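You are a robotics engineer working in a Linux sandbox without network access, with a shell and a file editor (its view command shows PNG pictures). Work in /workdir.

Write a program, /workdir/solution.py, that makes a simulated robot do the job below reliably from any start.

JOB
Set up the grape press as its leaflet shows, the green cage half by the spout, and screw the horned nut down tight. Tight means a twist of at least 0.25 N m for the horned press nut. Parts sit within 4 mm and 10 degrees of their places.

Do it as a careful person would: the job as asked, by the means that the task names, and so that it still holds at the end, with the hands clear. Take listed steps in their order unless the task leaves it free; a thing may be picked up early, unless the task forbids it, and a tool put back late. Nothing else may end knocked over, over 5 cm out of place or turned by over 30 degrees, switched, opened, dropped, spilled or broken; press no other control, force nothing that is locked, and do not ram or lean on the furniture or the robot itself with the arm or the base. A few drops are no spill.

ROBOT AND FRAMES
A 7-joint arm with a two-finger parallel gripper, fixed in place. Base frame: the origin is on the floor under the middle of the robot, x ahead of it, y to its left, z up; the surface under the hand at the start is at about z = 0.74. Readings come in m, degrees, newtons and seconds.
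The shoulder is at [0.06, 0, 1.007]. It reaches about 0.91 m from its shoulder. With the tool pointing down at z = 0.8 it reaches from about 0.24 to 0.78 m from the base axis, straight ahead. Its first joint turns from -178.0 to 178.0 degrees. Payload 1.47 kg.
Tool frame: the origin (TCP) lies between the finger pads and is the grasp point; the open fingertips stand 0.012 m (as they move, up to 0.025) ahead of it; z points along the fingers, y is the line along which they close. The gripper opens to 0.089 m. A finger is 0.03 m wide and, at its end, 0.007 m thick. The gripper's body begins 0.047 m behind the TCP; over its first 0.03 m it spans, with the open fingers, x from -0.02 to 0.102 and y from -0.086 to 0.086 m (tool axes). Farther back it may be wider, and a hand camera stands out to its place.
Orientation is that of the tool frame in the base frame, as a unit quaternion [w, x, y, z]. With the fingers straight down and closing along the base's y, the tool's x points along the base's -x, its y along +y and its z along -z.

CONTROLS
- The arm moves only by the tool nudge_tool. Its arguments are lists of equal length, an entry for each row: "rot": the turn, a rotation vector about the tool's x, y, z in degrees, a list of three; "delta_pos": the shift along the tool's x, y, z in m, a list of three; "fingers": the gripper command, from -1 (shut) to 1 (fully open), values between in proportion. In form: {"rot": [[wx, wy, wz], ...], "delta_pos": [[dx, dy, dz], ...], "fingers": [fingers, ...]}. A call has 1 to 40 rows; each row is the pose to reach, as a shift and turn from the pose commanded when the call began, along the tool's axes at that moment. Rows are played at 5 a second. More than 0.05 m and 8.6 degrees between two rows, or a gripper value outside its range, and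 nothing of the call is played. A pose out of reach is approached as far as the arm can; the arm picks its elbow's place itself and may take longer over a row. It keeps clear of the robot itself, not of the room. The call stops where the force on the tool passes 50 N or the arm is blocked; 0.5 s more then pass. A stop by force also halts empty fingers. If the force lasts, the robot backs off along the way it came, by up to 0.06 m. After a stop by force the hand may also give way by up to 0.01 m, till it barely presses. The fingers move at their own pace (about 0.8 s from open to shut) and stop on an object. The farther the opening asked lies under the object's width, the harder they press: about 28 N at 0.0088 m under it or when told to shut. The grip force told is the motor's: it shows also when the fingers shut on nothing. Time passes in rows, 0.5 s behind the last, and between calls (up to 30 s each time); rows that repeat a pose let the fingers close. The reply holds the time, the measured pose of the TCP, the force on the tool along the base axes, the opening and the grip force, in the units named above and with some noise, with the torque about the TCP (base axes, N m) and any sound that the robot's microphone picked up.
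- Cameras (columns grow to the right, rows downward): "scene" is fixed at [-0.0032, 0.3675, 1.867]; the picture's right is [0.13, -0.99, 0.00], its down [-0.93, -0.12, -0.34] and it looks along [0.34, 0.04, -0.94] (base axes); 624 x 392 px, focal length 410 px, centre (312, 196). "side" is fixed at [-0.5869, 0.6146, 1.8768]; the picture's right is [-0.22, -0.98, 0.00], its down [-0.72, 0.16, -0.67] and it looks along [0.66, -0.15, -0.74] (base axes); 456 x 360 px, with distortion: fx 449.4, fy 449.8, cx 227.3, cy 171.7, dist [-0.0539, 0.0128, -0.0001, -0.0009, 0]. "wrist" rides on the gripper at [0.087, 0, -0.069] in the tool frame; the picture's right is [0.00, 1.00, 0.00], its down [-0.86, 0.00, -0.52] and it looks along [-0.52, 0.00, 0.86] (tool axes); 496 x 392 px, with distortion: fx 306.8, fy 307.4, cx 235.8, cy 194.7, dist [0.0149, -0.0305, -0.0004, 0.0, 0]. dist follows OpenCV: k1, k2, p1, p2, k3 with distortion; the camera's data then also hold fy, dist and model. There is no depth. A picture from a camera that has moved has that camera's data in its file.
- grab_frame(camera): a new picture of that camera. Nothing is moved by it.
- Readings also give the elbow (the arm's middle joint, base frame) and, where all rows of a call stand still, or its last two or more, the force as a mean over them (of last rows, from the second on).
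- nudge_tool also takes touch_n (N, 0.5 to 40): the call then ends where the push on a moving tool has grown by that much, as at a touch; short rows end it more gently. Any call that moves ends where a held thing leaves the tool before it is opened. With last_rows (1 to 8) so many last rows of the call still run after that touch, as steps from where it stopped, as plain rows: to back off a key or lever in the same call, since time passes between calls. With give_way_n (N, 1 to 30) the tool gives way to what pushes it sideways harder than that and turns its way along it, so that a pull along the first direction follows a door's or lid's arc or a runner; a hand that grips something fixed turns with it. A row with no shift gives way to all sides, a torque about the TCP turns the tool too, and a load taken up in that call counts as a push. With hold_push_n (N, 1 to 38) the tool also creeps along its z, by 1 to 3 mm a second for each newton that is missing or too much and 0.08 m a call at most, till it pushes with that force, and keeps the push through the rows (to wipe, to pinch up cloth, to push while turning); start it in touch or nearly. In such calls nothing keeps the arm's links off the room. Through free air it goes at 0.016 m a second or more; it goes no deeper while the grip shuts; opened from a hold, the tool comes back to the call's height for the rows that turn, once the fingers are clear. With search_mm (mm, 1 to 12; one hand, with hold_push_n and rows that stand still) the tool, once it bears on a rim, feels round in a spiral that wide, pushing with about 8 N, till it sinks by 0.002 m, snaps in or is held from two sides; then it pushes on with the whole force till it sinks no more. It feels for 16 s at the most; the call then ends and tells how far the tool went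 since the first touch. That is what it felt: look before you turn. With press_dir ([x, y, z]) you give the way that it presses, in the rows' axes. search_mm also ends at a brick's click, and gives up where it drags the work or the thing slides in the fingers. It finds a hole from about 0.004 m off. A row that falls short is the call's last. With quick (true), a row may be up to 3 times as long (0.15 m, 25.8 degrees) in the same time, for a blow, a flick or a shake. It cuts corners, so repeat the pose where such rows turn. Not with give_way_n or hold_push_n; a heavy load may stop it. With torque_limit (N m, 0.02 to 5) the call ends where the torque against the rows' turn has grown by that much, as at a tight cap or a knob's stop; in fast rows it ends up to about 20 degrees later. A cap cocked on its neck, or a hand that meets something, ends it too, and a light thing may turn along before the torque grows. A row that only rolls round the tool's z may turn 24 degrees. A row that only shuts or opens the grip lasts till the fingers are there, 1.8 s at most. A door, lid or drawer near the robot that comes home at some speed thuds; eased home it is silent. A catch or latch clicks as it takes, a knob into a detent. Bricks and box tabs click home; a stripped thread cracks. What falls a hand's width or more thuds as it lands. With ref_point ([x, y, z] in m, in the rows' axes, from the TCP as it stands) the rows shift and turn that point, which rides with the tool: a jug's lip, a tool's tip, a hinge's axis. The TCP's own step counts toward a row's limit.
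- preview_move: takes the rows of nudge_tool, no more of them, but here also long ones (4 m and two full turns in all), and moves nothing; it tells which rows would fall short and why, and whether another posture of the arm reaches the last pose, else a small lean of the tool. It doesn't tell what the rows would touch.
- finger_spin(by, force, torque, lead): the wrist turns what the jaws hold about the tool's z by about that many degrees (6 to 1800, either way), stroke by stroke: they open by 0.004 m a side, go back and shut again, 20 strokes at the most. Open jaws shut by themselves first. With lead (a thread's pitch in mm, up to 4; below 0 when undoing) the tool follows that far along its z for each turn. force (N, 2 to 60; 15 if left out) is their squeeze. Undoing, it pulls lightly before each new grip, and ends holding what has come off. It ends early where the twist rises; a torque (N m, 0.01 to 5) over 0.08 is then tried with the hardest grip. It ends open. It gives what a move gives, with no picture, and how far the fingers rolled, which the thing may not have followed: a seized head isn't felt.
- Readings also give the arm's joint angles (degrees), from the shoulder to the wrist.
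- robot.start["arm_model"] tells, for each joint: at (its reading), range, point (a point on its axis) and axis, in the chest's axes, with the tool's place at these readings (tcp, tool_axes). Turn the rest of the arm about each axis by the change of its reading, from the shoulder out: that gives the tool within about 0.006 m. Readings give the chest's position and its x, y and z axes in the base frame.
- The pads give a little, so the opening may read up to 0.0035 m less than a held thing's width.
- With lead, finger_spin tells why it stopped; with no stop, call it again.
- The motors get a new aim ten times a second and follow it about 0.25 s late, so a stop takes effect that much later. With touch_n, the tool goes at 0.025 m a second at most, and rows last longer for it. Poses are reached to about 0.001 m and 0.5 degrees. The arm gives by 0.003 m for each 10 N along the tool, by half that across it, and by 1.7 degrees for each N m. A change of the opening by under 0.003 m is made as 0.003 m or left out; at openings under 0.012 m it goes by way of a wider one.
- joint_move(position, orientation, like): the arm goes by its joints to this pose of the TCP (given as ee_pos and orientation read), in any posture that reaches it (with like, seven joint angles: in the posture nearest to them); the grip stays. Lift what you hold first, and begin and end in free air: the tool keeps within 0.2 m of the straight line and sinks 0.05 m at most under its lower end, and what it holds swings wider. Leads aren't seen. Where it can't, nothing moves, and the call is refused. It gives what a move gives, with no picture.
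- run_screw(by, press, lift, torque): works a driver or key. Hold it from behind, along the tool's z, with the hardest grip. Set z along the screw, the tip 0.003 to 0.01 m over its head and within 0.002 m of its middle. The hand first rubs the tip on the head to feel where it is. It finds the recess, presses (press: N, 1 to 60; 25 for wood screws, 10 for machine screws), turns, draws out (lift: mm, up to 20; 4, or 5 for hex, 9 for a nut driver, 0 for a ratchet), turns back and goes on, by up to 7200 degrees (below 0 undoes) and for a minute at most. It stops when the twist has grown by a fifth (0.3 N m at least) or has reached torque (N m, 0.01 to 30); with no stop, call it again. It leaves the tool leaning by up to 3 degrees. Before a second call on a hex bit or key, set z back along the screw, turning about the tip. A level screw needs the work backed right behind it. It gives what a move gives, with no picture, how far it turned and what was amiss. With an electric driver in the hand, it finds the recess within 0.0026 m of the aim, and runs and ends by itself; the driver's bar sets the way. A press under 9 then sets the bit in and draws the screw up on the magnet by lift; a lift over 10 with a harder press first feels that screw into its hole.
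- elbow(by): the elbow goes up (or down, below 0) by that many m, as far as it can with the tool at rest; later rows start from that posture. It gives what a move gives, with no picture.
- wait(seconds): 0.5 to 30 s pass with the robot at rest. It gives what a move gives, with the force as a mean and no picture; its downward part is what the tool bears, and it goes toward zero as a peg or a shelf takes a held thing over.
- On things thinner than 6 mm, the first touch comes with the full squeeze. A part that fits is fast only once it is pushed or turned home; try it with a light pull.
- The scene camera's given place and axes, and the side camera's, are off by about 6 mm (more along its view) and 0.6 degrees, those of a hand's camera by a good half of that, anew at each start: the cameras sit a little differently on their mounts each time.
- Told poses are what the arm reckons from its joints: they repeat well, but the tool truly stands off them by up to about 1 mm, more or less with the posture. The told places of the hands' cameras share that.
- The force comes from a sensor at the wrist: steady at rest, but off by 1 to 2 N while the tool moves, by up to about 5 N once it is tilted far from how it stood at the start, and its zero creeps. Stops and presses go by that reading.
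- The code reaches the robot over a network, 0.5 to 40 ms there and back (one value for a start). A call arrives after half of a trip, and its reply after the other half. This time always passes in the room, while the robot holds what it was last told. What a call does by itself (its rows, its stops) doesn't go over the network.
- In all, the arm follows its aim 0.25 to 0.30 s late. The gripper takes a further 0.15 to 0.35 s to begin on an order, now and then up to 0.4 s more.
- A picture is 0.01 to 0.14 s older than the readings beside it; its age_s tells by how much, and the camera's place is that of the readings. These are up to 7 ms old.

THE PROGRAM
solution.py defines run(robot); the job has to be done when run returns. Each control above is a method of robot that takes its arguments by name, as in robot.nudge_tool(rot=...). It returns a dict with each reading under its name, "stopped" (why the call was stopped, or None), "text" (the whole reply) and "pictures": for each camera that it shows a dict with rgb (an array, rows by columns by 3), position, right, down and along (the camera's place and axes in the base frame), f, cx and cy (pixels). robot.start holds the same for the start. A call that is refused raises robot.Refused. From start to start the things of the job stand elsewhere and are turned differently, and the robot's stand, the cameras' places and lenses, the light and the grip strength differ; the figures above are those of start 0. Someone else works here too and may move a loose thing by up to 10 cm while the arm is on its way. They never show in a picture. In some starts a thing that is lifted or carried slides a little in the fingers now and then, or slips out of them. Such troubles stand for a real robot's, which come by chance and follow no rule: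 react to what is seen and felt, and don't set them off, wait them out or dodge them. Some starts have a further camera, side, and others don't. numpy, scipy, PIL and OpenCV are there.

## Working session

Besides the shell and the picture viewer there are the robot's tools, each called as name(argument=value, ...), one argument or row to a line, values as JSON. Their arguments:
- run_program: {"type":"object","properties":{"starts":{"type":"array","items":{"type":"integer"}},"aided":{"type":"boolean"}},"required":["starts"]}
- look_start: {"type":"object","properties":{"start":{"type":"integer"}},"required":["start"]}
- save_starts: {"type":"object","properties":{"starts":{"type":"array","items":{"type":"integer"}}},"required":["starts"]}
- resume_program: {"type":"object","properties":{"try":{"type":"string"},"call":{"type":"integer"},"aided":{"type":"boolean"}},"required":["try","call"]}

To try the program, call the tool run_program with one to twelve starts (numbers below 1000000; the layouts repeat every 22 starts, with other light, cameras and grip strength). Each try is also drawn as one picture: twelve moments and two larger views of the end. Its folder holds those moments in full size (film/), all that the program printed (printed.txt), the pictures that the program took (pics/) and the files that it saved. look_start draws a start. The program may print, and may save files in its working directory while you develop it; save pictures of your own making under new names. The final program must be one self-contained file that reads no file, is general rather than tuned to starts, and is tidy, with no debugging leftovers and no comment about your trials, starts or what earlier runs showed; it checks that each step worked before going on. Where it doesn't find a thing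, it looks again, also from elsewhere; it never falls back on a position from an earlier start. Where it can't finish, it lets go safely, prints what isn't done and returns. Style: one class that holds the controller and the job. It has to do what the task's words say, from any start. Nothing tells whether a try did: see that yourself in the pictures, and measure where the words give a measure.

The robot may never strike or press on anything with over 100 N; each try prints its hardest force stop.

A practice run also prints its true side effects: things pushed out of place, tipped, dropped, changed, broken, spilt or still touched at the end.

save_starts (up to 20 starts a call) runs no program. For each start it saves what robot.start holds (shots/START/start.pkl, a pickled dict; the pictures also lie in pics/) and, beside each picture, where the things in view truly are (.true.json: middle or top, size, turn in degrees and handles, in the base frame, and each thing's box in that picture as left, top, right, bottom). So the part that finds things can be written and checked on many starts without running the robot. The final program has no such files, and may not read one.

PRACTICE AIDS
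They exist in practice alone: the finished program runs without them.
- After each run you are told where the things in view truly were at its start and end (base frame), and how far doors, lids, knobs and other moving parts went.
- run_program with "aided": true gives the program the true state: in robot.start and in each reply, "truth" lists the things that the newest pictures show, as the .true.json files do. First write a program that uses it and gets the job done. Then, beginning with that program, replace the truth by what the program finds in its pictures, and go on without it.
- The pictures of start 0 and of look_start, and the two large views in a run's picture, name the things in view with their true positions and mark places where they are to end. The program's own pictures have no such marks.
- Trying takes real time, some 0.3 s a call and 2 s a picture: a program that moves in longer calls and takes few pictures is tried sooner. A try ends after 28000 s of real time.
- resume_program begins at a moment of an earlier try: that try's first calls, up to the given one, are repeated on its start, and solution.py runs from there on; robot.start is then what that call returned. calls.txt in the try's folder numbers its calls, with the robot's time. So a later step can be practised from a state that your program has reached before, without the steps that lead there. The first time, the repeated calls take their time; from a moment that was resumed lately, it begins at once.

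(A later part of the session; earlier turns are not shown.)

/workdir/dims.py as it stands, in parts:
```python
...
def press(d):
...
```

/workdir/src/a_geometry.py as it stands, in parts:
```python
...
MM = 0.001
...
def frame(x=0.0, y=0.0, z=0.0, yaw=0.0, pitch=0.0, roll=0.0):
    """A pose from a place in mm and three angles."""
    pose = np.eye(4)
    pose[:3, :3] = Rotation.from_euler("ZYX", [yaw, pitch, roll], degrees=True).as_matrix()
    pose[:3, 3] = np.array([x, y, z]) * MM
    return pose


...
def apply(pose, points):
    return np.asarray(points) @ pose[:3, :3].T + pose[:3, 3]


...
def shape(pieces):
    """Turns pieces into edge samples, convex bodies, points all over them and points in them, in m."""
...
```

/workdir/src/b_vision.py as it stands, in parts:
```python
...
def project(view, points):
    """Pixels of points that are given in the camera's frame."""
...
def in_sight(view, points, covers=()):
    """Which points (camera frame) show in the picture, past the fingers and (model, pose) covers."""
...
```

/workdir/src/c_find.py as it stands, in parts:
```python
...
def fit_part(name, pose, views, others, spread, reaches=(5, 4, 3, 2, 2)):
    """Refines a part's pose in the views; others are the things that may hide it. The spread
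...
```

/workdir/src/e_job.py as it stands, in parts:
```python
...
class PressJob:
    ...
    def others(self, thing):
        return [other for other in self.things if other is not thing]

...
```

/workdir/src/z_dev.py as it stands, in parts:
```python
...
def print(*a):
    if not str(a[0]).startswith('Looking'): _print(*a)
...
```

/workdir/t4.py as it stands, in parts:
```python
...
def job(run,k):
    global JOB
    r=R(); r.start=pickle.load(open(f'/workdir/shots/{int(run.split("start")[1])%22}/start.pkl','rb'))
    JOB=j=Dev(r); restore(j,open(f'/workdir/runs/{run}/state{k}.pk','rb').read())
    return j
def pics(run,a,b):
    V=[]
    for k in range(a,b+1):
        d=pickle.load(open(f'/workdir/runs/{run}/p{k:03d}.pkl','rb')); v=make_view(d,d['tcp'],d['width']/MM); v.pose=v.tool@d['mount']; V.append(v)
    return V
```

View /workdir/v/m.jpg

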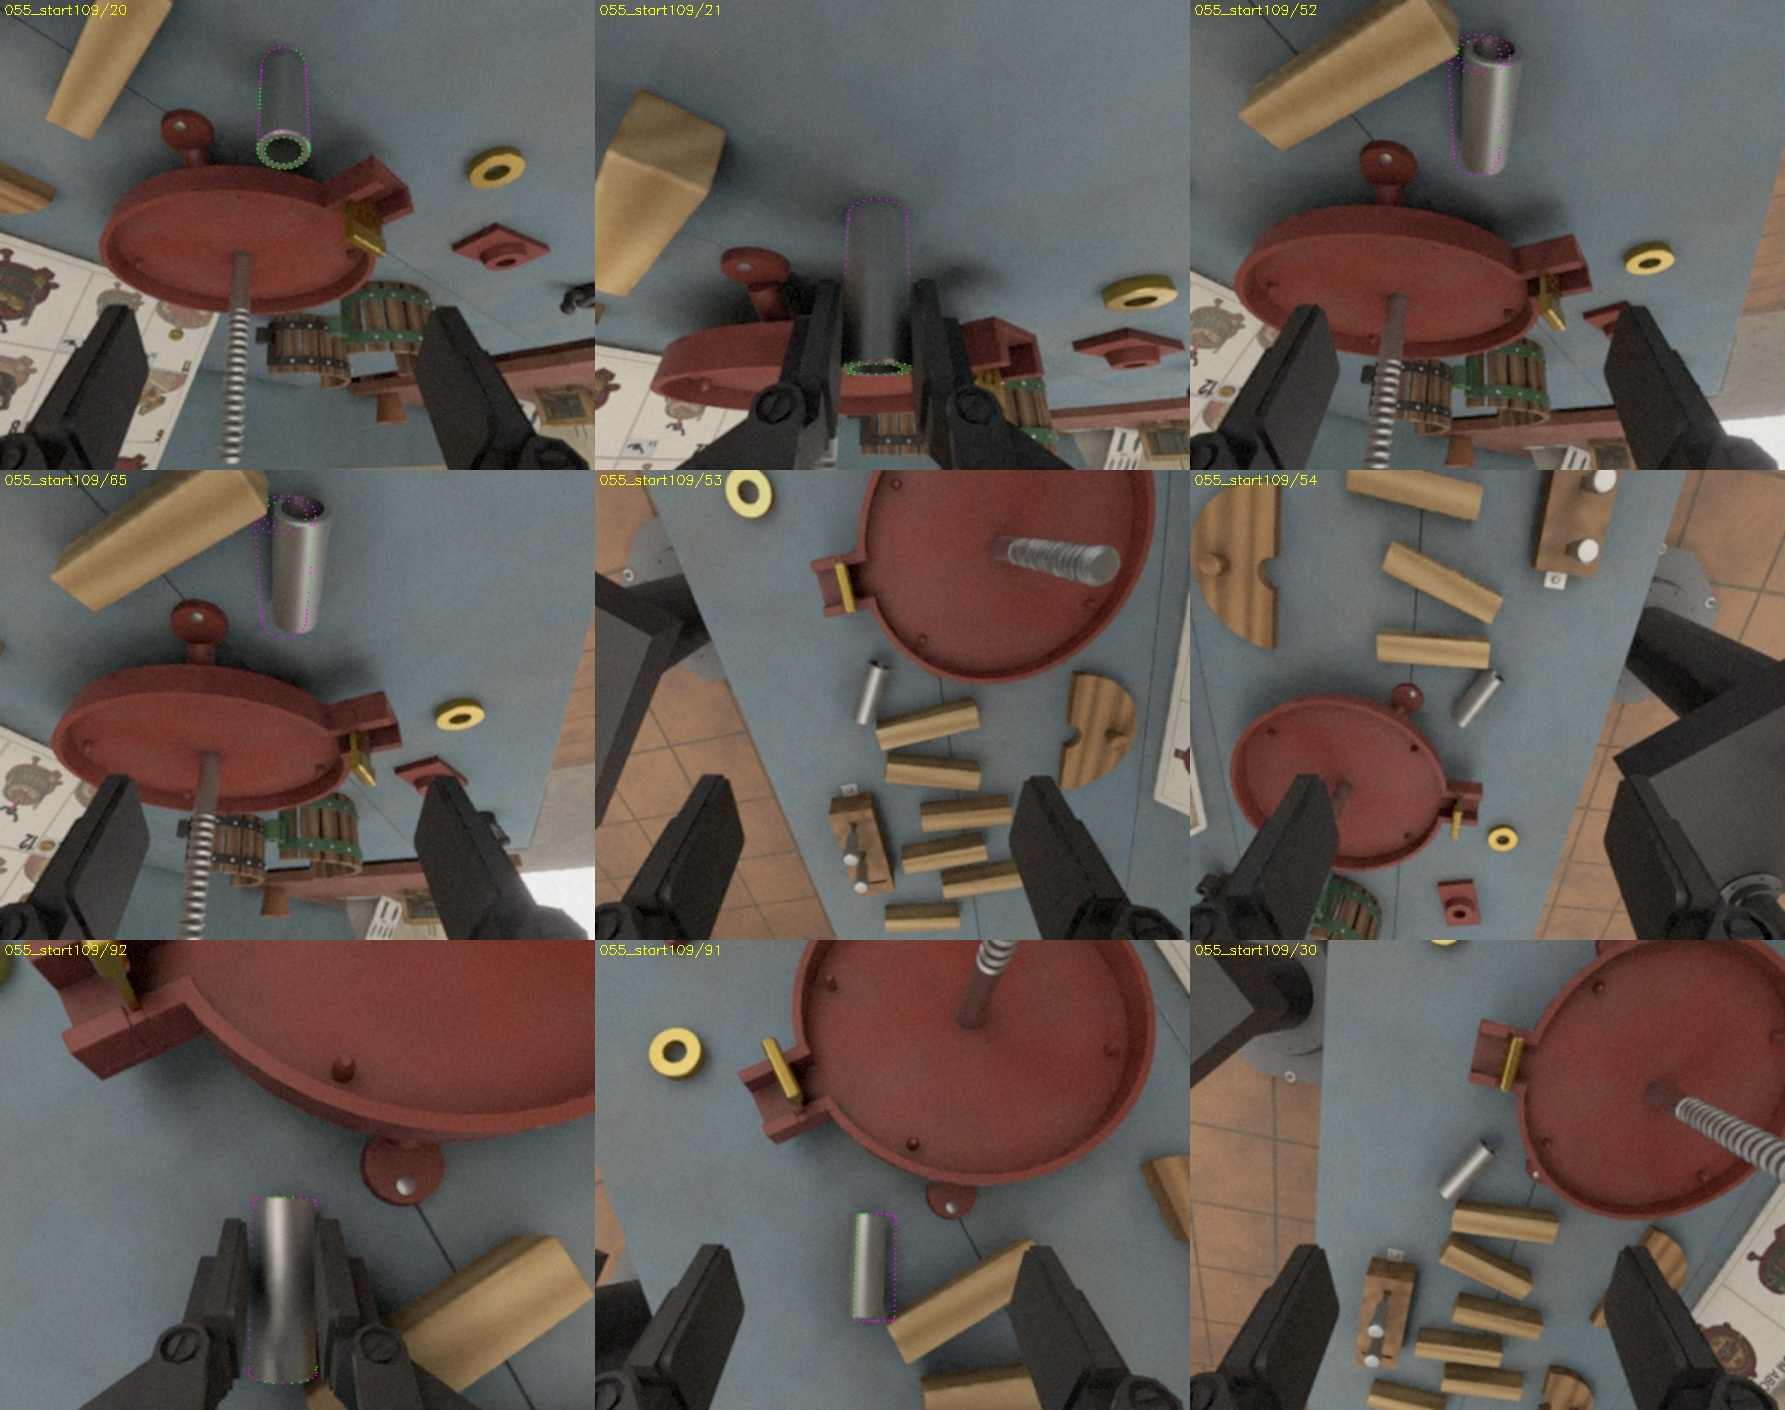

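```bash
cd /workdir && cat src/b_vision.py src/c_find.py
```

```text
# ---------------------------------------------------------------- pictures

def make_view(picture, tcp=None, opening=None):
    """Prepares a picture; for the wrist camera, the TCP's place and the opening come with it."""
    rgb = cv2.GaussianBlur(picture["rgb"].astype(np.float32), (0, 0), 0.7)
    mix = np.array([[0.3, 0.5, 0.2], [0.8, -0.8, 0], [0.35, 0.35, -0.7]], np.float32)
    pose, tool = np.eye(4), None
    axes = np.c_[picture["right"], picture["down"], picture["along"]]
    pose[:3, :3] = Rotation.from_matrix(axes).as_matrix()
    pose[:3, 3] = picture["position"]
    if tcp is not None:
        tool = pose @ inv(CAMERA)
        tool[:3, 3] = tcp
    return Bag(rgb=rgb, tone=rgb @ mix.T, pose=pose, tool=tool, opening=opening,
               focal=np.array([picture["f"], picture.get("fy", picture["f"])]),
               centre=np.array([picture["cx"], picture["cy"]]),
               dist=picture.get("dist", np.zeros(5)))


def project(view, points):
    """Pixels of points that are given in the camera's frame."""
    x, y = np.clip(points[:, :2] / np.maximum(points[:, 2:], 0.01), -3, 3).T
    k1, k2, p1, p2, k3 = view.dist
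    s = np.minimum(x * x + y * y, 1.5)
    gain = 1 + s * (k1 + s * (k2 + s * k3))
    return np.c_[x * gain + 2 * p1 * x * y + p2 * (s + 2 * x * x),
                 y * gain + 2 * p2 * x * y + p1 * (s + 2 * y * y)] * view.focal + view.centre


def sample(image, pixels):
    pixels = pixels.astype(np.float32)
    return cv2.remap(image, pixels[..., 0], pixels[..., 1], cv2.INTER_LINEAR,
                     borderMode=cv2.BORDER_REPLICATE)


def outline(edges, pose):
    """Points and directions of a model's edges as a camera sees them; pose is in its frame."""
    points, along = apply(pose, edges[:, :3]), edges[:, 3:6] @ pose[:3, :3].T
    return points + edges[:, 6:] * unit(np.cross(along, points)), along


def hidden(points, model, pose, skin=0.4 * MM):
    """Which points lie behind the model; points and pose are in the camera's frame."""
    back = inv(pose)
    eye, points = back[:3, 3], apply(back, points)
    rays, out = unit(points - eye), np.zeros(len(points), bool)
    for body in model.bodies:
        to_body = body.middle - eye
        i = np.flatnonzero(~out & (to_body @ to_body - (rays @ to_body) ** 2 < body.radius ** 2))
        if len(i):
            near = points[i] @ body.planes[:, :3].T + body.planes[:, 3] + skin
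            far = body.planes[:, :3] @ eye + body.planes[:, 3] + skin
            t = near / (near - far + 1e-12)
            enter = np.where(near > 0, np.where(far > 0, 2.0, t), 0.0).max(1)
            leave = np.where((near <= 0) & (far > 0), t, 1.0).min(1)
            out[i] = enter < leave
    return out


def in_sight(view, points, covers=()):
    """Which points (camera frame) show in the picture, past the fingers and (model, pose) covers."""
    pixels, size = project(view, points), np.array(view.rgb.shape[1::-1])
    ok = (points[:, 2] > 0.03) & (pixels > 4).all(1) & (pixels < size - 5).all(1)
    if view.tool is not None:
        fingers = hand_shape(round(view.opening)).fingers
        ok[ok] = ~hidden(points[ok], fingers, inv(view.pose) @ view.tool, -1.2 * MM)
    for model, pose in covers:
        ok[ok] = ~hidden(points[ok], model, pose)
    return ok


def visible_edges(view, model, pose, covers):
    points, along = outline(model.edges, pose)
    broadside = norm(np.cross(along, unit(points)), axis=1) > 0.15
    return model.edges[broadside & in_sight(view, points, [(model, pose), *covers])]


def search_edges(view, edges, pose, reach):
    """Looks across each model edge, up to reach pixels, for the nearest clear edge of the picture."""
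    points, along = outline(edges, pose)
    pixels = project(view, points)
    along = unit(project(view, points + along * 1e-4) - pixels)
    normal = along[:, ::-1] * [1, -1]
    steps = np.arange(-reach - 1.0, reach + 1.1, 0.5)
    across = pixels[:, None] + steps[None, :, None] * normal[:, None]
    tone = sum(sample(view.tone, across + k * along[:, None]) for k in (-1.2, 0, 1.2)) / 3
    slope = norm(tone[:, 2:] - tone[:, :-2], axis=2)
    left, mid, right, steps = slope[:, :-2], slope[:, 1:-1], slope[:, 2:], steps[2:-2]
    clarity = np.where((mid >= left) & (mid > right), mid ** 2 / (mid ** 2 + 25), 0)
    best = (clarity * mid ** 0.25 * np.exp(-1.5 * (steps / reach) ** 2)).argmax(1)
    pick = np.arange(len(pixels)), best
    peak = np.clip((right - left)[pick] / ((2 * mid - left - right)[pick] + 1e-6), -1, 1)
    return pixels, normal, steps[best] + 0.25 * peak, clarity[pick]


def fit_edges(sights, poses, spread, reaches=(6, 4, 3, 2, 2)):
    """Finds the parameters x for which the models' edges lie on the edges of the pictures.

    sights lists (view, model, covers), poses(x) gives each model's pose in its camera, and
    spread tells how far from zero each parameter is expected. The result holds x and, for each
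    sight, the number of edge samples in view and the share of them that the picture supports.
    """
    spread = np.maximum(np.asarray(spread, float), 1e-6)
    x = np.zeros(len(spread))
    support = np.zeros(len(sights))
    for reach in reaches:
        now = poses(x)
        edges = [visible_edges(view, model, pose, covers)
                 for (view, model, covers), pose in zip(sights, now)]
        count = np.array([len(e) for e in edges])
        used = np.flatnonzero(count)
        if count.sum() < 8:
            return Bag(x=x, count=count, support=support * 0, mean=0.0)
        found = [search_edges(sights[i][0], edges[i], now[i], reach) for i in used]
        pixels, normal, offset, clarity = (np.concatenate(a) for a in zip(*found))

        def across(moved):
            parts = [project(sights[i][0], outline(edges[i], moved[i])[0]) for i in used]
            return ((np.vstack(parts) - pixels) * normal).sum(1)

        slopes = np.array([across(poses(x + d / 100)) * 100 if d.max() > 1e-5 else offset * 0
                           for d in np.diag(spread)]).T
        step = np.zeros(len(x))
        for scale in reach * np.array([1.0, 0.5, 0.3, 0.2, 0.2]):
            weight = clarity / (1 + ((offset - slopes @ step) / scale) ** 2) ** 2
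            step = np.linalg.solve((slopes.T * weight) @ slopes + np.eye(len(x)),
                                   slopes.T @ (weight * offset) - x / spread)
        x = x + step * spread
    agree = clarity * (abs(offset - slopes @ step) < 0.9)
    support[used] = [a.mean() for a in np.split(agree, np.cumsum(count[used])[:-1])]
    return Bag(x=x, count=count, support=support, mean=float(agree.mean()))


# ---------------------------------------------------------------- finding parts

def kind(count, colour, face, period, proof, foot=0):
    """count: how many there are; face: the height of the face that shows from above;
    period: the turn after which it looks the same (0 if round); proof: the least sum of
    likeness and edge support that counts as found; foot: its height over the table."""
    return Bag(count=count, colour=colour, face=face, period=period, proof=proof, foot=foot)


KINDS = dict(press=kind(1, "red", 46, 360, 1.9), green=kind(1, "wood", 82, 360, 1.3),
             black=kind(1, "wood", 82, 360, 1.3), board=kind(2, "wood", 14, 360, 1.75),
             block=kind(6, "wood", 24, 180, 2.05), rack=kind(1, "wood", 30, 180, 2.0),
             plate=kind(1, "red", 13, 180, 1.7), nut=kind(1, "dark", 22, 180, 1.5),
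             strainer=kind(1, "shiny", 39, 180, 1.8, foot=16), pin=kind(2, "shiny", 77, 0, 1.8),
             ring=kind(1, "shiny", 9, 0, 1.9), sleeve=kind(1, "hollow", 60, 0, 1.7))
RACKED, CAGES = ("pin", "strainer"), ("green", "black")
CELL = 2 * MM


def colour_map(view, name):
    """How well each pixel has the named colour (0 to 1), judged against the table's own."""
    r, g, b = np.log(view.rgb + 8).transpose(2, 0, 1)
    layers = np.array([r - b, r - 2 * g + b, (r + g + b) / 3])
    upper = layers[:, :len(r) * 5 // 8].reshape(3, -1)
    table = np.median(upper[:, upper[0] <= np.percentile(upper[0], 35)], axis=1)
    warm, red, light = layers - table[:, None, None]

    def ramp(values, low, high):
        return np.clip((values - low) / (high - low), 0, 1)

    return dict(red=lambda: ramp(red, 0.2, 0.35),
                wood=lambda: ramp(warm, 0.3, 0.5) * ramp(red, 0.42, 0.27),
                green=lambda: ramp(red, -0.15, -0.3) * ramp(light, 0.2, 0),
                shiny=lambda: np.maximum(ramp(red, -0.2, -0.33), ramp(light, 0.25, 0.42)),
                glint=lambda: ramp(cv2.morphologyEx(light, cv2.MORPH_TOPHAT, np.ones((13, 13))), 0.1, 0.3)
                * ramp(warm, 0.6, 0.45),
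                dark=lambda: ramp(light, -0.15, -0.4) * ramp(warm, 0.6, 0.4),
                white=lambda: ramp(light, 0.1, 0.25) * ramp(abs(warm - 0.34), 0.16, 0.1),
                hollow=lambda: ramp(light, -0.5, -1.0))[name]().astype(np.float32)


def mosaic(views, colour, height):
    """Lays the views flat on a level plane. The layers are the colour and the edges' direction."""
    feet = [view.pose[:3, 3] + view.pose[:3, 2] * (height - view.pose[2, 3]) / view.pose[2, 2]
            for view in views]
    extent = [min(0.9, 0.85 * norm(foot - view.pose[:3, 3])) for foot, view in zip(feet, views)]
    low = np.min([foot[:2] - e for foot, e in zip(feet, extent)], axis=0)
    high = np.max([foot[:2] + e for foot, e in zip(feet, extent)], axis=0)
    total = np.zeros((*((high - low) / CELL + 2).astype(int), 4), np.float32)
    for view, foot, e in zip(views, feet, extent):
        (i, j), n = ((foot[:2] - e - low) / CELL).astype(int), int(2 * e / CELL)
        grid = np.stack(np.mgrid[i:i + n, j:j + n], axis=2).reshape(-1, 2) * CELL + low
        points = apply(inv(view.pose), np.c_[grid, np.full(len(grid), height)])
        pixels = project(view, points).reshape(n, n, 2)
        steepness = (view.pose[2, 3] - height) / norm(points, axis=1)
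        weight = (in_sight(view, points) * steepness ** 6).reshape(n, n, 1)
        dx, dy = np.gradient(sample(view.tone, pixels), axis=(0, 1))
        energy = (dx * dx + dy * dy).sum(2) + 30
        layers = [sample(colour_map(view, colour), pixels), (dx * dx - dy * dy).sum(2) / energy,
                  2 * (dx * dy).sum(2) / energy, np.ones((n, n))]
        total[i:i + n, j:j + n] += np.dstack(layers) * weight
    return total[..., :3] / (total[..., 3:] + 0.002), low


@lru_cache(maxsize=None)
def template(name, yaw):
    """What the mosaic looks like round a part that stands at this yaw."""
    model, face, turn = SHAPES[name], KINDS[name].face * MM, frame(yaw=yaw)
    half = int(norm(model.points[:, :2], axis=1).max() / CELL) + 6
    inside = np.zeros((2 * half + 1, 2 * half + 1), np.uint8)
    for body in model.bodies:
        if -0.012 < body.points[:, 2].max() - face < 0.018:
            rim = apply(turn, body.points)[:, 1::-1] / CELL + half
            cv2.fillConvexPoly(inside, cv2.convexHull((rim * 16).astype(np.int32)), 1, shift=4)
    core = cv2.erode(inside, np.ones((2, 2) if name == "nut" else (3, 3), np.uint8))
    around = cv2.dilate(inside, np.ones((9, 9), np.uint8)) - cv2.dilate(inside, np.ones((3, 3), np.uint8))
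    layers = np.zeros((*inside.shape, 3), np.float32)
    layers[..., 0] = core / core.sum() - 0.7 * around / around.sum()
    above = frame(z=-5000) @ turn
    points, along = outline(model.edges, above)
    keep = (abs(points[:, 2] + 5 - face) < 0.0095) & (abs(along[:, 2]) < 0.5)
    keep[keep] = ~hidden(points[keep], model, above)
    angle = 2 * np.arctan2(along[keep, 1], along[keep, 0])
    i, j = (points[keep, :2] / CELL + half).round().astype(int).T
    np.add.at(layers[..., 1:], (i, j), -np.c_[np.cos(angle), np.sin(angle)] / keep.sum())
    return layers


def candidates(name, views, table, most):
    """The places where the views look most like this part, as (score, pose), the best first."""
    part = KINDS[name]
    layers, low = mosaic(views, part.colour, table + (part.foot + part.face) * MM)
    yaws = np.arange(0, part.period, 5) if part.period else [0]
    half = len(template(name, 0)) // 2
    layers = np.pad(layers, ((half, half), (half, half), (0, 0)))
    best, turned = -np.inf, 0
    for yaw in yaws:
        score = cv2.matchTemplate(layers, template(name, yaw), cv2.TM_CCORR)
        best, turned = np.maximum(best, score), np.where(score > best, yaw, turned)
    found = []
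    for _ in range(most):
        i, j = np.unravel_index(best.argmax(), best.shape)
        x, y = (low + np.array([i, j]) * CELL) / MM
        found.append((float(best[i, j]), frame(x, y, table / MM + part.foot, turned[i, j])))
        best[max(0, i - 8):i + 9, max(0, j - 8):j + 9] = -1
    return found


def looks(name, pose, distance=0.3):
    """The name of the model that a part, turned like this, looks like from this distance."""
    return "glint" if name == "pin" and abs(pose[2, 2]) < 0.65 and distance > 0.18 else name


def fit_part(name, pose, views, others, spread, reaches=(5, 4, 3, 2, 2)):
    """Refines a part's pose in the views; others are the things that may hide it. The spread
    is that of the shifts and turns along the base axes."""
    backs, origin = [inv(view.pose) for view in views], frame(*pose[:3, 3] / MM)
    turned = inv(origin) @ pose
    model = SHAPES[looks(name, pose, norm((views[0].pose - pose)[:3, 3]))]
    sights = [(view, model, [(o.shape, back @ o.pose) for o in others]) for view, back in zip(views, backs)]
    fit = fit_edges(sights, lambda x: np.array(backs) @ (origin @ twist(x) @ turned), spread, reaches)
    fit.pose = origin @ twist(fit.x) @ turned
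    return fit


def fit_held(name, pose, view, others, fit):
    """A better fit than the one given, if that is poor and the part has turned in the fingers."""
    if fit.mean > 0.3:
        return fit
    wide = fit_part(name, pose, [view], others, [3] * 6, (20, 14, 10, 6, 4, 3, 2))
    return wide if wide.mean > fit.mean + 0.15 else fit


def greenness(pose, views):
    """How green the places are where the green cage half has its lugs."""
    lugs = np.vstack([polar(6, range(0, 360, 45), 65, (0, y)) for y in (96, -96)]) * MM
    values = [[0.0]]
    for view in views:
        points = apply(inv(view.pose) @ pose, lugs)
        colours = sample(colour_map(view, "green"), project(view, points)[None])[0]
        values.append(colours[in_sight(view, points)])
    return np.concatenate(values).mean()


def leaflet_shape(views, press):
    """A body round the white sheet that leans away behind the press, in the press's frame."""
    layers, low = mosaic(views, "white", press[2, 3])
    white = cv2.morphologyEx((layers[..., 0] > 0.6).astype(np.uint8), cv2.MORPH_OPEN, np.ones((3, 3)))
    cells = np.argwhere(white) * CELL + low
    foot = apply(inv(press), np.c_[cells, np.full(len(cells), press[2, 3])]) / MM
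    foot = foot[foot[:, 0] < -125]
    if len(foot) < 200:
        return None
    foot = foot[ConvexHull(foot[:, :2]).vertices]
    return shape(solid(np.r_[foot, foot + (-120, 0, 270)]))


# ---------------------------------------------------------------- finding parts that have fallen

RESTS = dict(strainer=(85,), sleeve=(0, 90), board=(0, 150), block=(0, 90), black=(0, 90, -90),
             green=(0, 90, -90), pin=(86, 180), plate=(0, 180), ring=(0, 90), nut=(0, 180))
TIPS = [np.eye(4)] + [twist(np.r_[0, 0, 0, axis]) for angle in (10, 20, 32, 45, 60)
                      for axis in polar(angle, range(0, 360, 30))]


def traces(name, view, things, blur):
    """What the picture shows that no known thing explains: in two layers the direction of edges,
    as a doubled angle, and in a third the colour of the part that is sought."""
    dy, dx = np.gradient(view.tone, axis=(0, 1))
    energy = (dx * dx + dy * dy).sum(2) + 12
    colour = colour_map(view, "glint" if name == "pin" else KINDS[name].colour)
    if name == "sleeve":    # it takes on the colours round it
        colour[:] = 0.6
    field = np.dstack([(dx * dx - dy * dy).sum(2) / energy, 2 * (dx * dy).sum(2) / energy, colour])
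    covers = [(thing.shape, inv(view.pose) @ thing.pose) for thing in things]
    for model, pose in covers:
        for pixel in project(view, outline(visible_edges(view, model, pose, covers), pose)[0]):
            cv2.circle(field, pixel.round().astype(int).tolist(), 2, (0, 0, 0.3), -1)
    white = cv2.dilate((colour_map(view, "white") > 0.3).astype(np.uint8), np.ones((5, 5)))
    for patch in cv2.findContours(white, cv2.RETR_EXTERNAL, cv2.CHAIN_APPROX_SIMPLE)[0]:
        if cv2.contourArea(patch) > 2500:    # the leaflet, whose drawings could mislead
            cv2.fillConvexPoly(field, cv2.convexHull(patch), (0, 0, 0))
    return cv2.GaussianBlur(np.pad(field[1:-1, 1:-1], ((1, 1), (1, 1), (0, 0))), (0, 0), blur)


@lru_cache(maxsize=None)
def aspect(name, eye):
    """Points and directions of the edges that show from this side of a part."""
    model = SHAPES[name]
    pose = frame(*-(model.middle + 0.33 * unit(np.array(eye))) / MM)
    points, along = outline(model.edges, pose)
    keep = np.flatnonzero(~hidden(points, model, pose) & (norm(np.cross(along, unit(points)), axis=1) > 0.3))
    keep = keep[::len(keep) // 70 + 1]
    return points[keep] - pose[:3, 3], along[keep]


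def agreement(name, turn, middles, views, fields):
    """For each view, how well the traces match a part with this orientation and its middle at
    these places."""
    scores, centre, middle = [], middles.mean(0), SHAPES[name].middle
    core = SHAPES[looks(name, turn)].core
    core = core[::len(core) // 20 + 1]
    for view, field in zip(views, fields):
        back = inv(view.pose)
        eye = (unit((view.pose[:3, 3] - centre) @ turn) * 5).round()
        points, along = aspect(looks(name, turn), tuple(eye))
        points, along, inner = (a @ (back[:3, :3] @ turn).T for a in (points - middle, along, core - middle))
        near, n = points + apply(back, centre), len(points)
        angle = 2 * np.arctan2(*(project(view, near + along * MM) - project(view, near)).T[::-1])
        pixels = project(view, (apply(back, middles)[:, None] + np.r_[points, inner]).reshape(-1, 3))
        found = sample(field, pixels.reshape(len(middles), -1, 2))
        edges = -(found[:, :n, 0] @ np.cos(angle) + found[:, :n, 1] @ np.sin(angle)) / (n + 15)
        scores.append(edges + 0.5 * np.minimum(found[:, n:, 2].mean(1), 0.7) - 0.3)
    return np.array(scores)


def resting_poses(name, views, things, centre, reach=25):
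    """Lets the part come to rest in many ways on the table and the things round the centre, and
    gives the poses that match the pictures best."""
    model, cell = SHAPES[name], 3 * MM
    rim = int(norm(model.points - model.middle, axis=1).max() / cell) + 2
    span = np.arange(-2 * reach - rim, 2 * reach + rim + 1) * cell
    grid = np.stack(np.meshgrid(span, span, indexing="ij"), axis=2) + centre[:2]
    ground = relief(things, centre, 0)(grid)
    windows = np.lib.stride_tricks.sliding_window_view(ground, (4 * reach + 1,) * 2)[..., ::2, ::2]
    places, floor = grid[rim:-rim:2, rim:-rim:2].reshape(-1, 2), windows[rim - 1:rim + 2, rim - 1:rim + 2]
    floors = (np.full(len(places), centre[2]), floor.min((0, 1)).ravel())
    fields = [traces(name, view, things, 2.5) for view in views]
    body, found = thinned(model.points, max(5, rim / 3) * MM) - model.middle, []
    for pitch in RESTS[name]:
        for yaw in range(0, 360 if pitch else KINDS[name].period or 1, 12):
            turns_by = [(tip @ frame(yaw=yaw, pitch=pitch))[:3, :3] for tip in TIPS]
            heights = []
            for turn in turns_by:
                points = body @ turn.T
                i, j = (points[:, :2] / cell).round().astype(int).T + rim
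                heights.append((windows[i, j] - points[:, 2, None, None].astype(np.float32)).max(0).ravel())
            tips, depth = np.argmin(heights, 0), -(body @ turns_by[0][2]).min()
            rests = [(turn, np.c_[places, heights[k]][(tips == k) | (k == 0)])
                     for k, turn in enumerate(turns_by)]
            rests += [(turns_by[0], np.c_[places, z + depth][heights[0] > z + depth + 4 * MM])
                      for z in floors]
            for turn, middles in (rest for rest in rests if len(rest[1])):
                scores = agreement(name, turn, middles, views, fields).mean(0)
                found += [(scores[k], turn, middles[k]) for k in np.argsort(-scores)[:4]]
    poses = []
    for _, turn, middle in sorted(found, key=lambda item: -item[0])[:400]:
        pose = np.eye(4)
        pose[:3, :3], pose[:3, 3] = turn, middle - turn @ model.middle
        if all(abs(apply(pose, body[::7]) - apply(other, body[::7])).max() > 12 * MM for other in poses):
            poses.append(pose)
    return poses[:20]


def standard(name, pose):
    """Of the poses in which a part looks the same, the one most upright; if it is round and
    does not stand, with its y level."""
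    middle = frame(*SHAPES[name].middle / MM)
    rolls = dict(block=(0, 90, 180, 270), ring=(0, 180), sleeve=(0, 180)).get(name, (0,))
    pose = min((pose @ middle @ frame(roll=roll) @ inv(middle) for roll in rolls), key=tilt)
    if name == "strainer" and pose[2, 0] > 0:
        return pose @ frame(yaw=180)
    return pose if KINDS[name].period else pose @ frame(yaw=heading(-pose[2]))


def lookalikes(name, pose):
    """Poses close by, or turned over, that could be taken for this one."""
    over = frame(z=2 * dict(board=7, plate=4.5).get(name, SHAPES[name].middle[2] / MM), roll=180)
    aside = [shifted(pose, by) for by in polar(4, range(0, 360, 60))]
    return [pose @ over, pose @ frame(yaw=18), pose @ frame(yaw=-18), *aside]


def hunt(name, views, things, centre, seats, guesses=()):
    """Fits of a part that may be at one of the seats or lie anyhow near the centre, which is on
    the table. Their proof tells how sure they are, and the best comes first."""
    views = [view for view in views if in_sight(view, apply(inv(view.pose), [centre]))[0]]
    views = sorted(views, key=lambda view: -unit(centre - view.pose[:3, 3]) @ view.pose[:3, 2])[:5]
    if len(views) < 2:
        return []
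    model, fields = SHAPES[name], [traces(name, view, things, 0.8) for view in views]

    def weigh(pose, stages):
        for spread, reaches in stages:
            fit = fit_part(name, pose, views, things, spread, reaches)
            pose = fit.pose = standard(name, fit.pose)
        in_view = min(1, fit.count.sum() / (0.45 * len(model.edges) * len(views)))
        core = apply(pose, model.core[::len(model.core) // 20 + 1])
        buried = np.mean([gap(point[None], things, 0, overhangs=True) < -1 for point in core])
        buried *= not any(sits(name, pose, seat, 1.3) for seat in seats)    # the models have no bores
        sunk = (centre[2] - apply(pose, model.points)[:, 2].min()) / MM
        match = agreement(name, pose[:3, :3], apply(pose, [model.middle]), views, fields)[:, 0]
        spared = dict(board=0.15, plate=0.35).get(name, 0) * (pose[2, 2] < -0.3)    # its faintest edges
        fit.proof = (np.average(match, weights=fit.count + 0.1 * len(model.edges))
                     + (fit.mean - 0.25) * in_view ** 0.5 - spared
                     - max(0, buried - 0.2) - max(0, sunk - 3) / 10)
        return fit

    coarse, fine = ([5, 5, 3, 5, 5, 8], (7, 5, 3)), ([2, 2, 2, 4, 4, 4], (3, 2, 2))
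    fits = [weigh(pose, [fine]) for pose in seats]
    fits += [weigh(pose, [coarse, fine]) for pose in [*guesses, *resting_poses(name, views, things, centre)]]
    best = -np.inf
    while (fits := sorted(fits, key=lambda fit: -fit.proof))[0].proof > best + 0.02:
        best = fits[0].proof
        fits += [weigh(pose, [fine, fine]) for pose in lookalikes(name, fits[0].pose)]
    return fits
```

```bash
cd /workdir && cat t4.py; grep -n "refit sleeve\|grasp sleeve\|^! grasp\|plan sleeve \[" runs/055_start109/log.txt | cut -c1-200; sed -n 295,340p src/e_job.py | head -5; grep -n "sleeve\|glint" src/a_geometry.py
```

```text
import pickle,sys,os,time
os.chdir('/tmp')
src=''.join(open(f'/workdir/src/{n}.py').read() for n in ('a_geometry','b_vision','c_find','d_plan','e_job','z_dev'))
exec(src); LAST=99
def log(*a): print(*a)
class R: pass
def job(run,k):
    global JOB
    r=R(); r.start=pickle.load(open(f'/workdir/shots/{int(run.split("start")[1])%22}/start.pkl','rb'))
    JOB=j=Dev(r); restore(j,open(f'/workdir/runs/{run}/state{k}.pk','rb').read())
    return j
def pics(run,a,b):
    V=[]
    for k in range(a,b+1):
        d=pickle.load(open(f'/workdir/runs/{run}/p{k:03d}.pkl','rb')); v=make_view(d,d['tcp'],d['width']/MM); v.pose=v.tool@d['mount']; V.append(v)
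    return V
64:  plan sleeve [126.8 79.5 0.0|134.9 0.0 0.0] lean 28 app None pads [ 0.  0. 50.] [-90.  28.] tcp 62.3 open 38 cost 3.4 seat [0.0 0.0 36.2|-45.0 0.0 0.0]
68:  refit sleeve 0.48 n97 [-0.12  0.17  0.    0.    0.    0.  ] -> [126.8 79.3 0.0|134.9 0.0 0.0]
71:  grasp sleeve 0.38 n68 [ 0.06  1.91  0.18 -0.06 -0.    0.  ]
164:  plan sleeve [104.7 84.0 12.9|64.1 83.9 -0.0] lean 24 app None pads [ 0.  0. 30.] [  0. -60.] tcp 27.5 open 38 cost -1.0 seat [150.0 90.0 0.0|-120.0 0.0 0.0]
168:  refit sleeve 0.19 n92 [-1.52 -0.72 -0.    0.    0.   -0.5 ] -> [106.3 83.4 12.9|63.6 83.9 -0.0]
169:! grasp: the sleeve is not where it was
198:  plan sleeve [104.2 84.0 15.0|63.4 86.2 -0.0] lean 26 app None pads [ 0.  0. 30.] [  0. -60.] tcp 29.5 open 38 cost -1.0 seat [150.0 90.0 0.0|-120.0 0.0 0.0]
202:  refit sleeve 0.17 n91 [-0.43  0.41  0.    0.    0.   -0.18] -> [104.2 83.4 15.0|63.2 86.2 0.0]
203:! grasp: the sleeve is not where it was
232:  plan sleeve [104.4 83.7 13.8|63.8 85.4 -0.0] lean 25 app None pads [ 0.  0. 30.] [  0. -60.] tcp 27.5 open 38 cost -1.0 seat [150.0 90.0 0.0|-120.0 0.0 0.0]
236:  refit sleeve 0.15 n91 [-0.32  0.08  0.01  0.    0.   -0.03] -> [104.6 83.4 13.8|63.8 85.4 -0.0]
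237:! grasp: the sleeve is not where it was
266:  plan sleeve [104.3 83.8 14.3|63.6 85.0 0.0] lean 40 app None pads [ 0.  0. 30.] [-180.   45.] tcp 35.0 open 38 cost -1.0 seat [120.0 90.0 0.0|150.0 0.0 0.0]
270:  refit sleeve 0.39 n68 [-0.25  0.05 -0.    0.    0.   -1.15] -> [104.5 83.6 14.3|62.4 85.0 0.0]
273:! grasp: the sleeve does not lie in the fingers as it should
303:  plan sleeve [99.9 85.6 13.1|64.2 84.6 -0.0] lean 25 app None pads [ 0.  0. 30.] [  0. -60.] tcp 30.9 open 38 cost -1.0 seat [150.0 90.0 0.0|-120.0 0.0 0.0]
307:  refit sleeve 0.16 n83 [ 0.04 -0.13 -0.01  0.    0.   -0.16] -> [100.0 85.7 13.1|64.0 84.6 -0.0]
308:! grasp: the sleeve is not where it was
338:  plan sleeve [100.1 84.9 12.0|64.3 90.0 0.0] lean 30 app None pads [ 0.  0. 30.] [  0. -60.] tcp 29.5 open 38 cost -1.0 seat [150.0 90.0 0.0|-120.0 0.0 0.0]
342:  refit sleeve 0.14 n78 [-0.37 -0.26 -0.01  0.    0.    0.04] -> [100.6 84.8 12.0|64.4 90.0 0.0]
343:! grasp: the sleeve is not where it was
373:  plan sleeve [99.9 85.5 13.5|64.1 85.2 -0.0] lean 25 app None pads [ 0.  0. 30.] [  0. -60.] tcp 27.5 open 38 cost -1.0 seat [150.0 90.0 0.0|-120.0 0.0 0.0]
377:  refit sleeve 0.17 n83 [-0.94 -0.15  0.01  0.    0.   -0.38] -> [100.6 85.0 13.5|63.7 85.2 -0.0]
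378:! grasp: the sleeve is not where it was
        return fit_part(thing.name, thing.pose @ frame(*nudge), views, self.others(thing), spread)

    def relocate(self, thing, views):
        """Like refit, but a part that fits poorly is also sought a little aside and turned."""
        def merit(fit):
247:def glint_model():
259:    sleeve=drum(12, 0, 60) + arc(8.5, 60),
265:    glint=glint_model(),
```

```bash
cd /workdir && sed -n 120,290p src/a_geometry.py; cat > t34.py <<'E'
exec(open('/workdir/t4.py').read())
run='055_start109'
j=job(run,'c417')
s=[t for t in j.things if t.name=='sleeve'][0]
mid=np.array([.368,.285,.752]); print('truth',apply(inv(j.press.pose),mid)/MM, 'est',apply(inv(j.press.pose),apply(s.pose,s.shape.middle))/MM)
V=pics(run,93,118)
ims=[]
for k,v in zip(range(93,119),V):
    if not in_sight(v,apply(inv(v.pose),[mid]))[0]: continue
    row=[]
    for d in range(-4,11):
        f=fit_part('sleeve',s.pose@frame(y=-d),[v],j.others(s),[.01,.01,.01,0,0,0],(2,))
        row.append(f.mean)
    print(k,np.array(row),f.count)
    p=project(v,apply(inv(v.pose),[mid]))[0].astype(int)
    im=np.pad(v.raw,((50,50),(50,50),(0,0)))[p[1]+10:p[1]+90,p[0]+10:p[0]+90]
    ims.append(cv2.resize(im[...,::-1],None,fx=4,fy=4,interpolation=cv2.INTER_CUBIC))
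ims=ims[:15]
while len(ims)%5: ims.append(ims[0]*0)
cv2.imwrite('/workdir/v/m.jpg',np.vstack([np.hstack(ims[k:k+5]) for k in range(0,len(ims),5)]))
E
python3 t34.py
```

```text
def solid(points):
    return [("solid", np.array(points, float))]


def ball(centre, r):
    axes = polar(1, np.arange(0, 360, 30))
    body = np.r_[axes, axes[:, [0, 2, 1]], axes[:, [2, 0, 1]]] * r + centre
    return [("edge", np.c_[np.tile(centre, (12, 1)), axes, np.full(12, r)])] + solid(body)


def column(r, z0, z1, at=(0, 0), span=(0, 360)):
    a = np.linspace(*span, 25)
    return solid(np.r_[polar(r, a, z0, at), polar(r, a, z1, at)])


def drum(r, z0, z1, at=(0, 0)):
    return arc(r, z0, at) + arc(r, z1, at) + rod((*at, z0), (*at, z1), r) + column(r, z0, z1, at)


def corners(x, y, z, yaw=0.0):
    ring = [(x[0], y[0]), (x[1], y[0]), (x[1], y[1]), (x[0], y[1])]
    return apply(frame(yaw=yaw), [(*corner, height) for height in z for corner in ring])


def slab(x, y, z, yaw=0.0):
    return solid(corners(x, y, z, yaw))


def box(x, y, z, yaw=0.0):
    c = corners(x, y, z, yaw)
    posts = [piece for p, q in zip(c[:4], c[4:]) for piece in line(p, q)]
    return path(*c[:4], c[0]) + path(*c[4:], c[4]) + posts + solid(c)


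def surface(body, spacing):
    """Points spread over the faces of a convex body."""
    faces = body.points[ConvexHull(body.points).simplices]
    return np.vstack([between(a, end, spacing) for a, b, c in faces for end in between(b, c, spacing)])


def thinned(points, cell):
    return points[np.sort(np.unique(points // cell, axis=0, return_index=True)[1])]


def shape(pieces):
    """Turns pieces into edge samples, convex bodies, points all over them and points in them, in m."""
    edges = np.vstack([a for kind, a in pieces if kind == "edge"] + [np.zeros((0, 7))])
    bodies = []
    for points in (a * MM for kind, a in pieces if kind == "solid"):
        planes = np.unique(ConvexHull(points).equations.round(6), axis=0)
        middle = (points.min(0) + points.max(0)) / 2
        bodies.append(Bag(points=points, planes=planes, middle=middle,
                          radius=norm(points - middle, axis=1).max()))
    edges = edges * [MM, MM, MM, 1, 1, 1, MM]
    points = thinned(np.vstack([edges[:, :3], *(surface(body, 9 * MM) for body in bodies)]), 3 * MM)
    core = np.vstack([(body.points + body.middle) / 2 for body in bodies] + [np.zeros((0, 3))])
    return Bag(edges=edges, bodies=bodies, points=points, core=thinned(core, 3 * MM),
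               middle=(points.min(0) + points.max(0)) / 2)


FLOOR, SPINDLE_TOP = 36.2, 182


def press_model():
    """The base: the origin is on the table under the spindle, x points to the spout."""
    top = 51.3
    m = arc(106, top, span=(11.4, 348.6)) + arc(100.7, top, span=(7.7, 352.3))
    m += arc(98.8, FLOOR, span=(7.7, 352.3)) + column(105, 31.5, FLOOR)
    for a in range(18, 350, 12):
        m += slab((101, 105.7), (-11, 11), (31.5, top), a)
    for s in (1, -1):
        rim = [(104, 20.9), (140, 20.9), (140, 13.4), (120.6, 13.4), (120.6, 17.7), (115.5, 17.7),
               (115.5, 13.4), (100, 13.4)]
        m += path(*[(x, s * y, top) for x, y in rim])
        m += path((104, s * 13.4, FLOOR), (140, s * 13.4, FLOOR), (140, s * 13.4, top))
        m += path((104, s * 20.9, 32), (140, s * 20.9, 32), (140, s * 20.9, top))
        m += slab((100, 140), (s * 13.4, s * 20.9), (32, top))
    m += line((140, -13.4, FLOOR), (140, 13.4, FLOOR)) + line((140, -20.9, 32), (140, 20.9, 32))
    m += slab((100, 140), (-20.9, 20.9), (32, FLOOR))
    m += arc(5.4, SPINDLE_TOP) + rod((0, 0, FLOOR), (0, 0, SPINDLE_TOP - 3), 7.7)
    m += column(7.7, FLOOR, SPINDLE_TOP)
    for foot in polar(106, (60, 180, 300)):
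        m += arc(16.8, 5, foot[:2]) + column(16.8, 0, 5, foot[:2])
    for stud in polar(87.5, (40, 140, 220, 320)):
        m += column(3.5, FLOOR, FLOOR + 8, stud[:2])
    return m


def board_model():
    """The origin is the middle of the notch, x points to the knob."""
    m = column(68, 0, 14, span=(-89, 89))
    for z in (0, 14):
        m += arc(68, z, span=(-89, 89)) + arc(14, z, span=(-86, 86))
        m += line((1, 14, z), (1, 68, z)) + line((1, -14, z), (1, -68, z))
    m += line((1, 68, 0), (1, 68, 14)) + line((1, -68, 0), (1, -68, 14))
    return m + drum(8.8, 26, 33, (42, 0)) + arc(6.5, 14, (42, 0)) + column(6.5, 14, 26, (42, 0))


def cage_model(lug):
    """The origin is on the cage's axis, x points to the middle of the wall."""
    m = []
    for k in range(10):
        c = corners((72, 80), (-10, 10), (0, 82), (k - 4.5) * 18)
        m += path(*c[4:], c[4]) + line(c[1], c[2]) + line(c[0], c[3]) + solid(c)
        for i in {0: (0, 1), 9: (2, 3)}.get(k, ()):
            m += line(c[i], c[i + 4])
    for z in (12, 24, 60, 72):
        m += arc(82.4, z, span=(-80, 80))
    for y in (96, -96):
        m += drum(8, lug, lug + 20, (0, y)) + arc(3.7, lug + 20, (0, y))
    return m


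def nut_model():
    m = drum(19, 3, 20.4) + arc(16, 23.4) + arc(8.35, 23.4) + column(16, 0, 23.4)
    for s in (1, -1):
        m += rod((s * 19, 0, 13.4), (s * 32, 0, 13.4), 5.4) + ball((s * 47, 0, 31.5), 7.7)
        m += rod((s * 38, 0, 16), (s * 42, 0, 22), 5.4) + slab((s * 19, s * 42), (-4, 4), (9, 18))
    return m


def pin_model():
    m = arc(6.5, 77) + rod((0, 0, 66), (0, 0, 75), 8) + column(8, 66, 76)
    m += arc(6.5, 46.6) + rod((0, 0, 46.6), (0, 0, 62), 6.5) + column(6.5, 46.6, 66)
    return m + rod((0, 0, 3), (0, 0, 46.6), 3) + column(3, 0, 46.6)


def glint_model():
    """A lying pin: its flanks mirror the table, and only a bright stripe shows."""
    m = []
    for r, z0, z1 in ((2.2, 2, 24), (2.2, 24, 46.6), (4.2, 46.6, 64), (4.8, 67, 77)):
        m += rod((0, 0, z0), (0, 0, z1), r) + column(r, z0, z1)
    return m + arc(2.2, 2) + arc(4.2, 46.6) + arc(4.8, 77)


SHAPES = {name: shape(model) for name, model in dict(
    press=press_model(),
    rack=box((-67, 67), (-24, 24), (0, 30)),
    strainer=box((-2.9, 2.9), (-16.2, 16.2), (28, 39)) + box((-1.55, 1.55), (-17, 17), (0, 28)),
    sleeve=drum(12, 0, 60) + arc(8.5, 60),
    board=board_model(),
    block=box((-49.85, 49.85), (-11.85, 11.85), (0, 24)),
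    black=cage_model(23),
    green=cage_model(45),
    pin=pin_model(),
    glint=glint_model(),
    plate=(box((-42, 42), (-24, 24), (0, 9)) + arc(21, 9) + arc(18, 20) + arc(8.9, 20)
           + column(18, 9, 20)),
    ring=drum(17.7, 0, 9) + arc(8.6, 9),
    nut=nut_model(),
).items()}


# ---------------------------------------------------------------- the hand

CAMERA = frame(86.6, 0, -69.8, pitch=-31.17) @ frame(yaw=90)
OPEN = 88.9
OPEN_FINGERS = shape([piece for s in (1, -1) for piece in (
    line((-14.2, s * 44.45, 7), (-14.2, s * 44.45, -17))
    + line((-10, s * 44.45, 10.2), (11, s * 44.45, 10.2))
    + path(*[(14, s * y, 11.6) for y in (47, 48, 49, 50)])
    + line((16, s * 51.5, 7), (16, s * 51.5, -5)))])


def fingertip(opening):
    """How far the fingertips stand ahead of the TCP at this opening, in mm."""
    return np.sqrt(55 ** 2 - (opening / 2 - 9) ** 2) - 29.9


@lru_cache(maxsize=None)
def hand_shape(opening):
truth [118.1  108.8   13.02] est [112.94 112.44  15.92]
93 [0.11 0.13 0.21 0.36 0.4  0.25 0.19 0.19 0.2  0.21 0.24 0.21 0.26 0.25 0.16] [79]
94 [0.25 0.15 0.16 0.23 0.48 0.46 0.22 0.21 0.23 0.34 0.37 0.26 0.2  0.16 0.21] [96]
95 [0.22 0.22 0.27 0.51 0.62 0.44 0.24 0.21 0.24 0.5  0.48 0.2  0.2  0.21 0.21] [76]
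96 [0.2  0.21 0.24 0.39 0.46 0.41 0.27 0.21 0.21 0.26 0.27 0.3  0.27 0.24 0.2 ] [77]
97 [0.11 0.15 0.16 0.3  0.44 0.36 0.23 0.19 0.24 0.22 0.26 0.23 0.19 0.19 0.18] [79]
98 [0.1  0.14 0.36 0.44 0.32 0.21 0.24 0.25 0.19 0.24 0.33 0.31 0.22 0.15 0.17] [75]
99 [0.16 0.17 0.27 0.55 0.54 0.23 0.17 0.15 0.29 0.44 0.32 0.16 0.11 0.13 0.13] [70]
100 [0.2  0.21 0.26 0.64 0.6  0.52 0.2  0.18 0.27 0.37 0.34 0.27 0.15 0.2  0.2 ] [67]
101 [0.14 0.26 0.34 0.36 0.3  0.22 0.23 0.2  0.19 0.23 0.19 0.15 0.21 0.19 0.11] [80]
102 [0.17 0.16 0.17 0.32 0.62 0.55 0.28 0.3  0.33 0.51 0.53 0.25 0.25 0.22 0.22] [94]
103 [0.12 0.16 0.21 0.41 0.5  0.38 0.17 0.12 0.14 0.4  0.37 0.12 0.13 0.13 0.13] [79]
104 [0.22 0.22 0.23 0.42 0.51 0.38 0.29 0.25 0.25 0.26 0.26 0.33 0.28 0.19 0.23] [78]
105 [0.2  0.08 0.08 0.06 0.16 0.13 0.19 0.1  0.13 0.18 0.16 0.14 0.07 0.09 0.09] [96]
106 [0.11 0.14 0.24 0.4  0.38 0.24 0.2  0.17 0.18 0.24 0.25 0.24 0.23 0.18 0.16] [79]
107 [0.18 0.16 0.21 0.34 0.51 0.52 0.28 0.25 0.24 0.31 0.37 0.3  0.24 0.2  0.18] [96]
108 [0.23 0.23 0.24 0.4  0.62 0.54 0.25 0.23 0.23 0.47 0.48 0.21 0.17 0.18 0.19] [76]
109 [0.24 0.26 0.23 0.34 0.53 0.41 0.25 0.24 0.23 0.25 0.32 0.34 0.27 0.23 0.23] [76]
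110 [0.16 0.17 0.19 0.41 0.48 0.36 0.24 0.18 0.17 0.21 0.29 0.26 0.19 0.18 0.15] [79]
111 [0.08 0.11 0.25 0.44 0.44 0.25 0.21 0.22 0.18 0.14 0.26 0.34 0.29 0.16 0.15] [75]
112 [0.14 0.17 0.26 0.53 0.49 0.3  0.18 0.11 0.27 0.36 0.26 0.1  0.12 0.11 0.12] [70]
113 [0.15 0.19 0.3  0.61 0.6  0.48 0.18 0.21 0.28 0.35 0.32 0.27 0.13 0.09 0.08] [68]
114 [0.17 0.2  0.3  0.37 0.28 0.27 0.23 0.21 0.19 0.21 0.2  0.21 0.28 0.23 0.15] [80]
115 [0.14 0.18 0.18 0.27 0.56 0.5  0.24 0.25 0.23 0.52 0.52 0.21 0.2  0.21 0.23] [94]
116 [0.13 0.15 0.18 0.26 0.5  0.48 0.17 0.15 0.16 0.34 0.35 0.16 0.12 0.16 0.16] [79]
117 [0.2  0.22 0.25 0.37 0.48 0.37 0.28 0.25 0.25 0.26 0.26 0.35 0.32 0.2  0.21] [78]
118 [0.13 0.13 0.05 0.08 0.11 0.11 0.12 0.14 0.19 0.21 0.23 0.16 0.07 0.1  0.1 ] [96]
```

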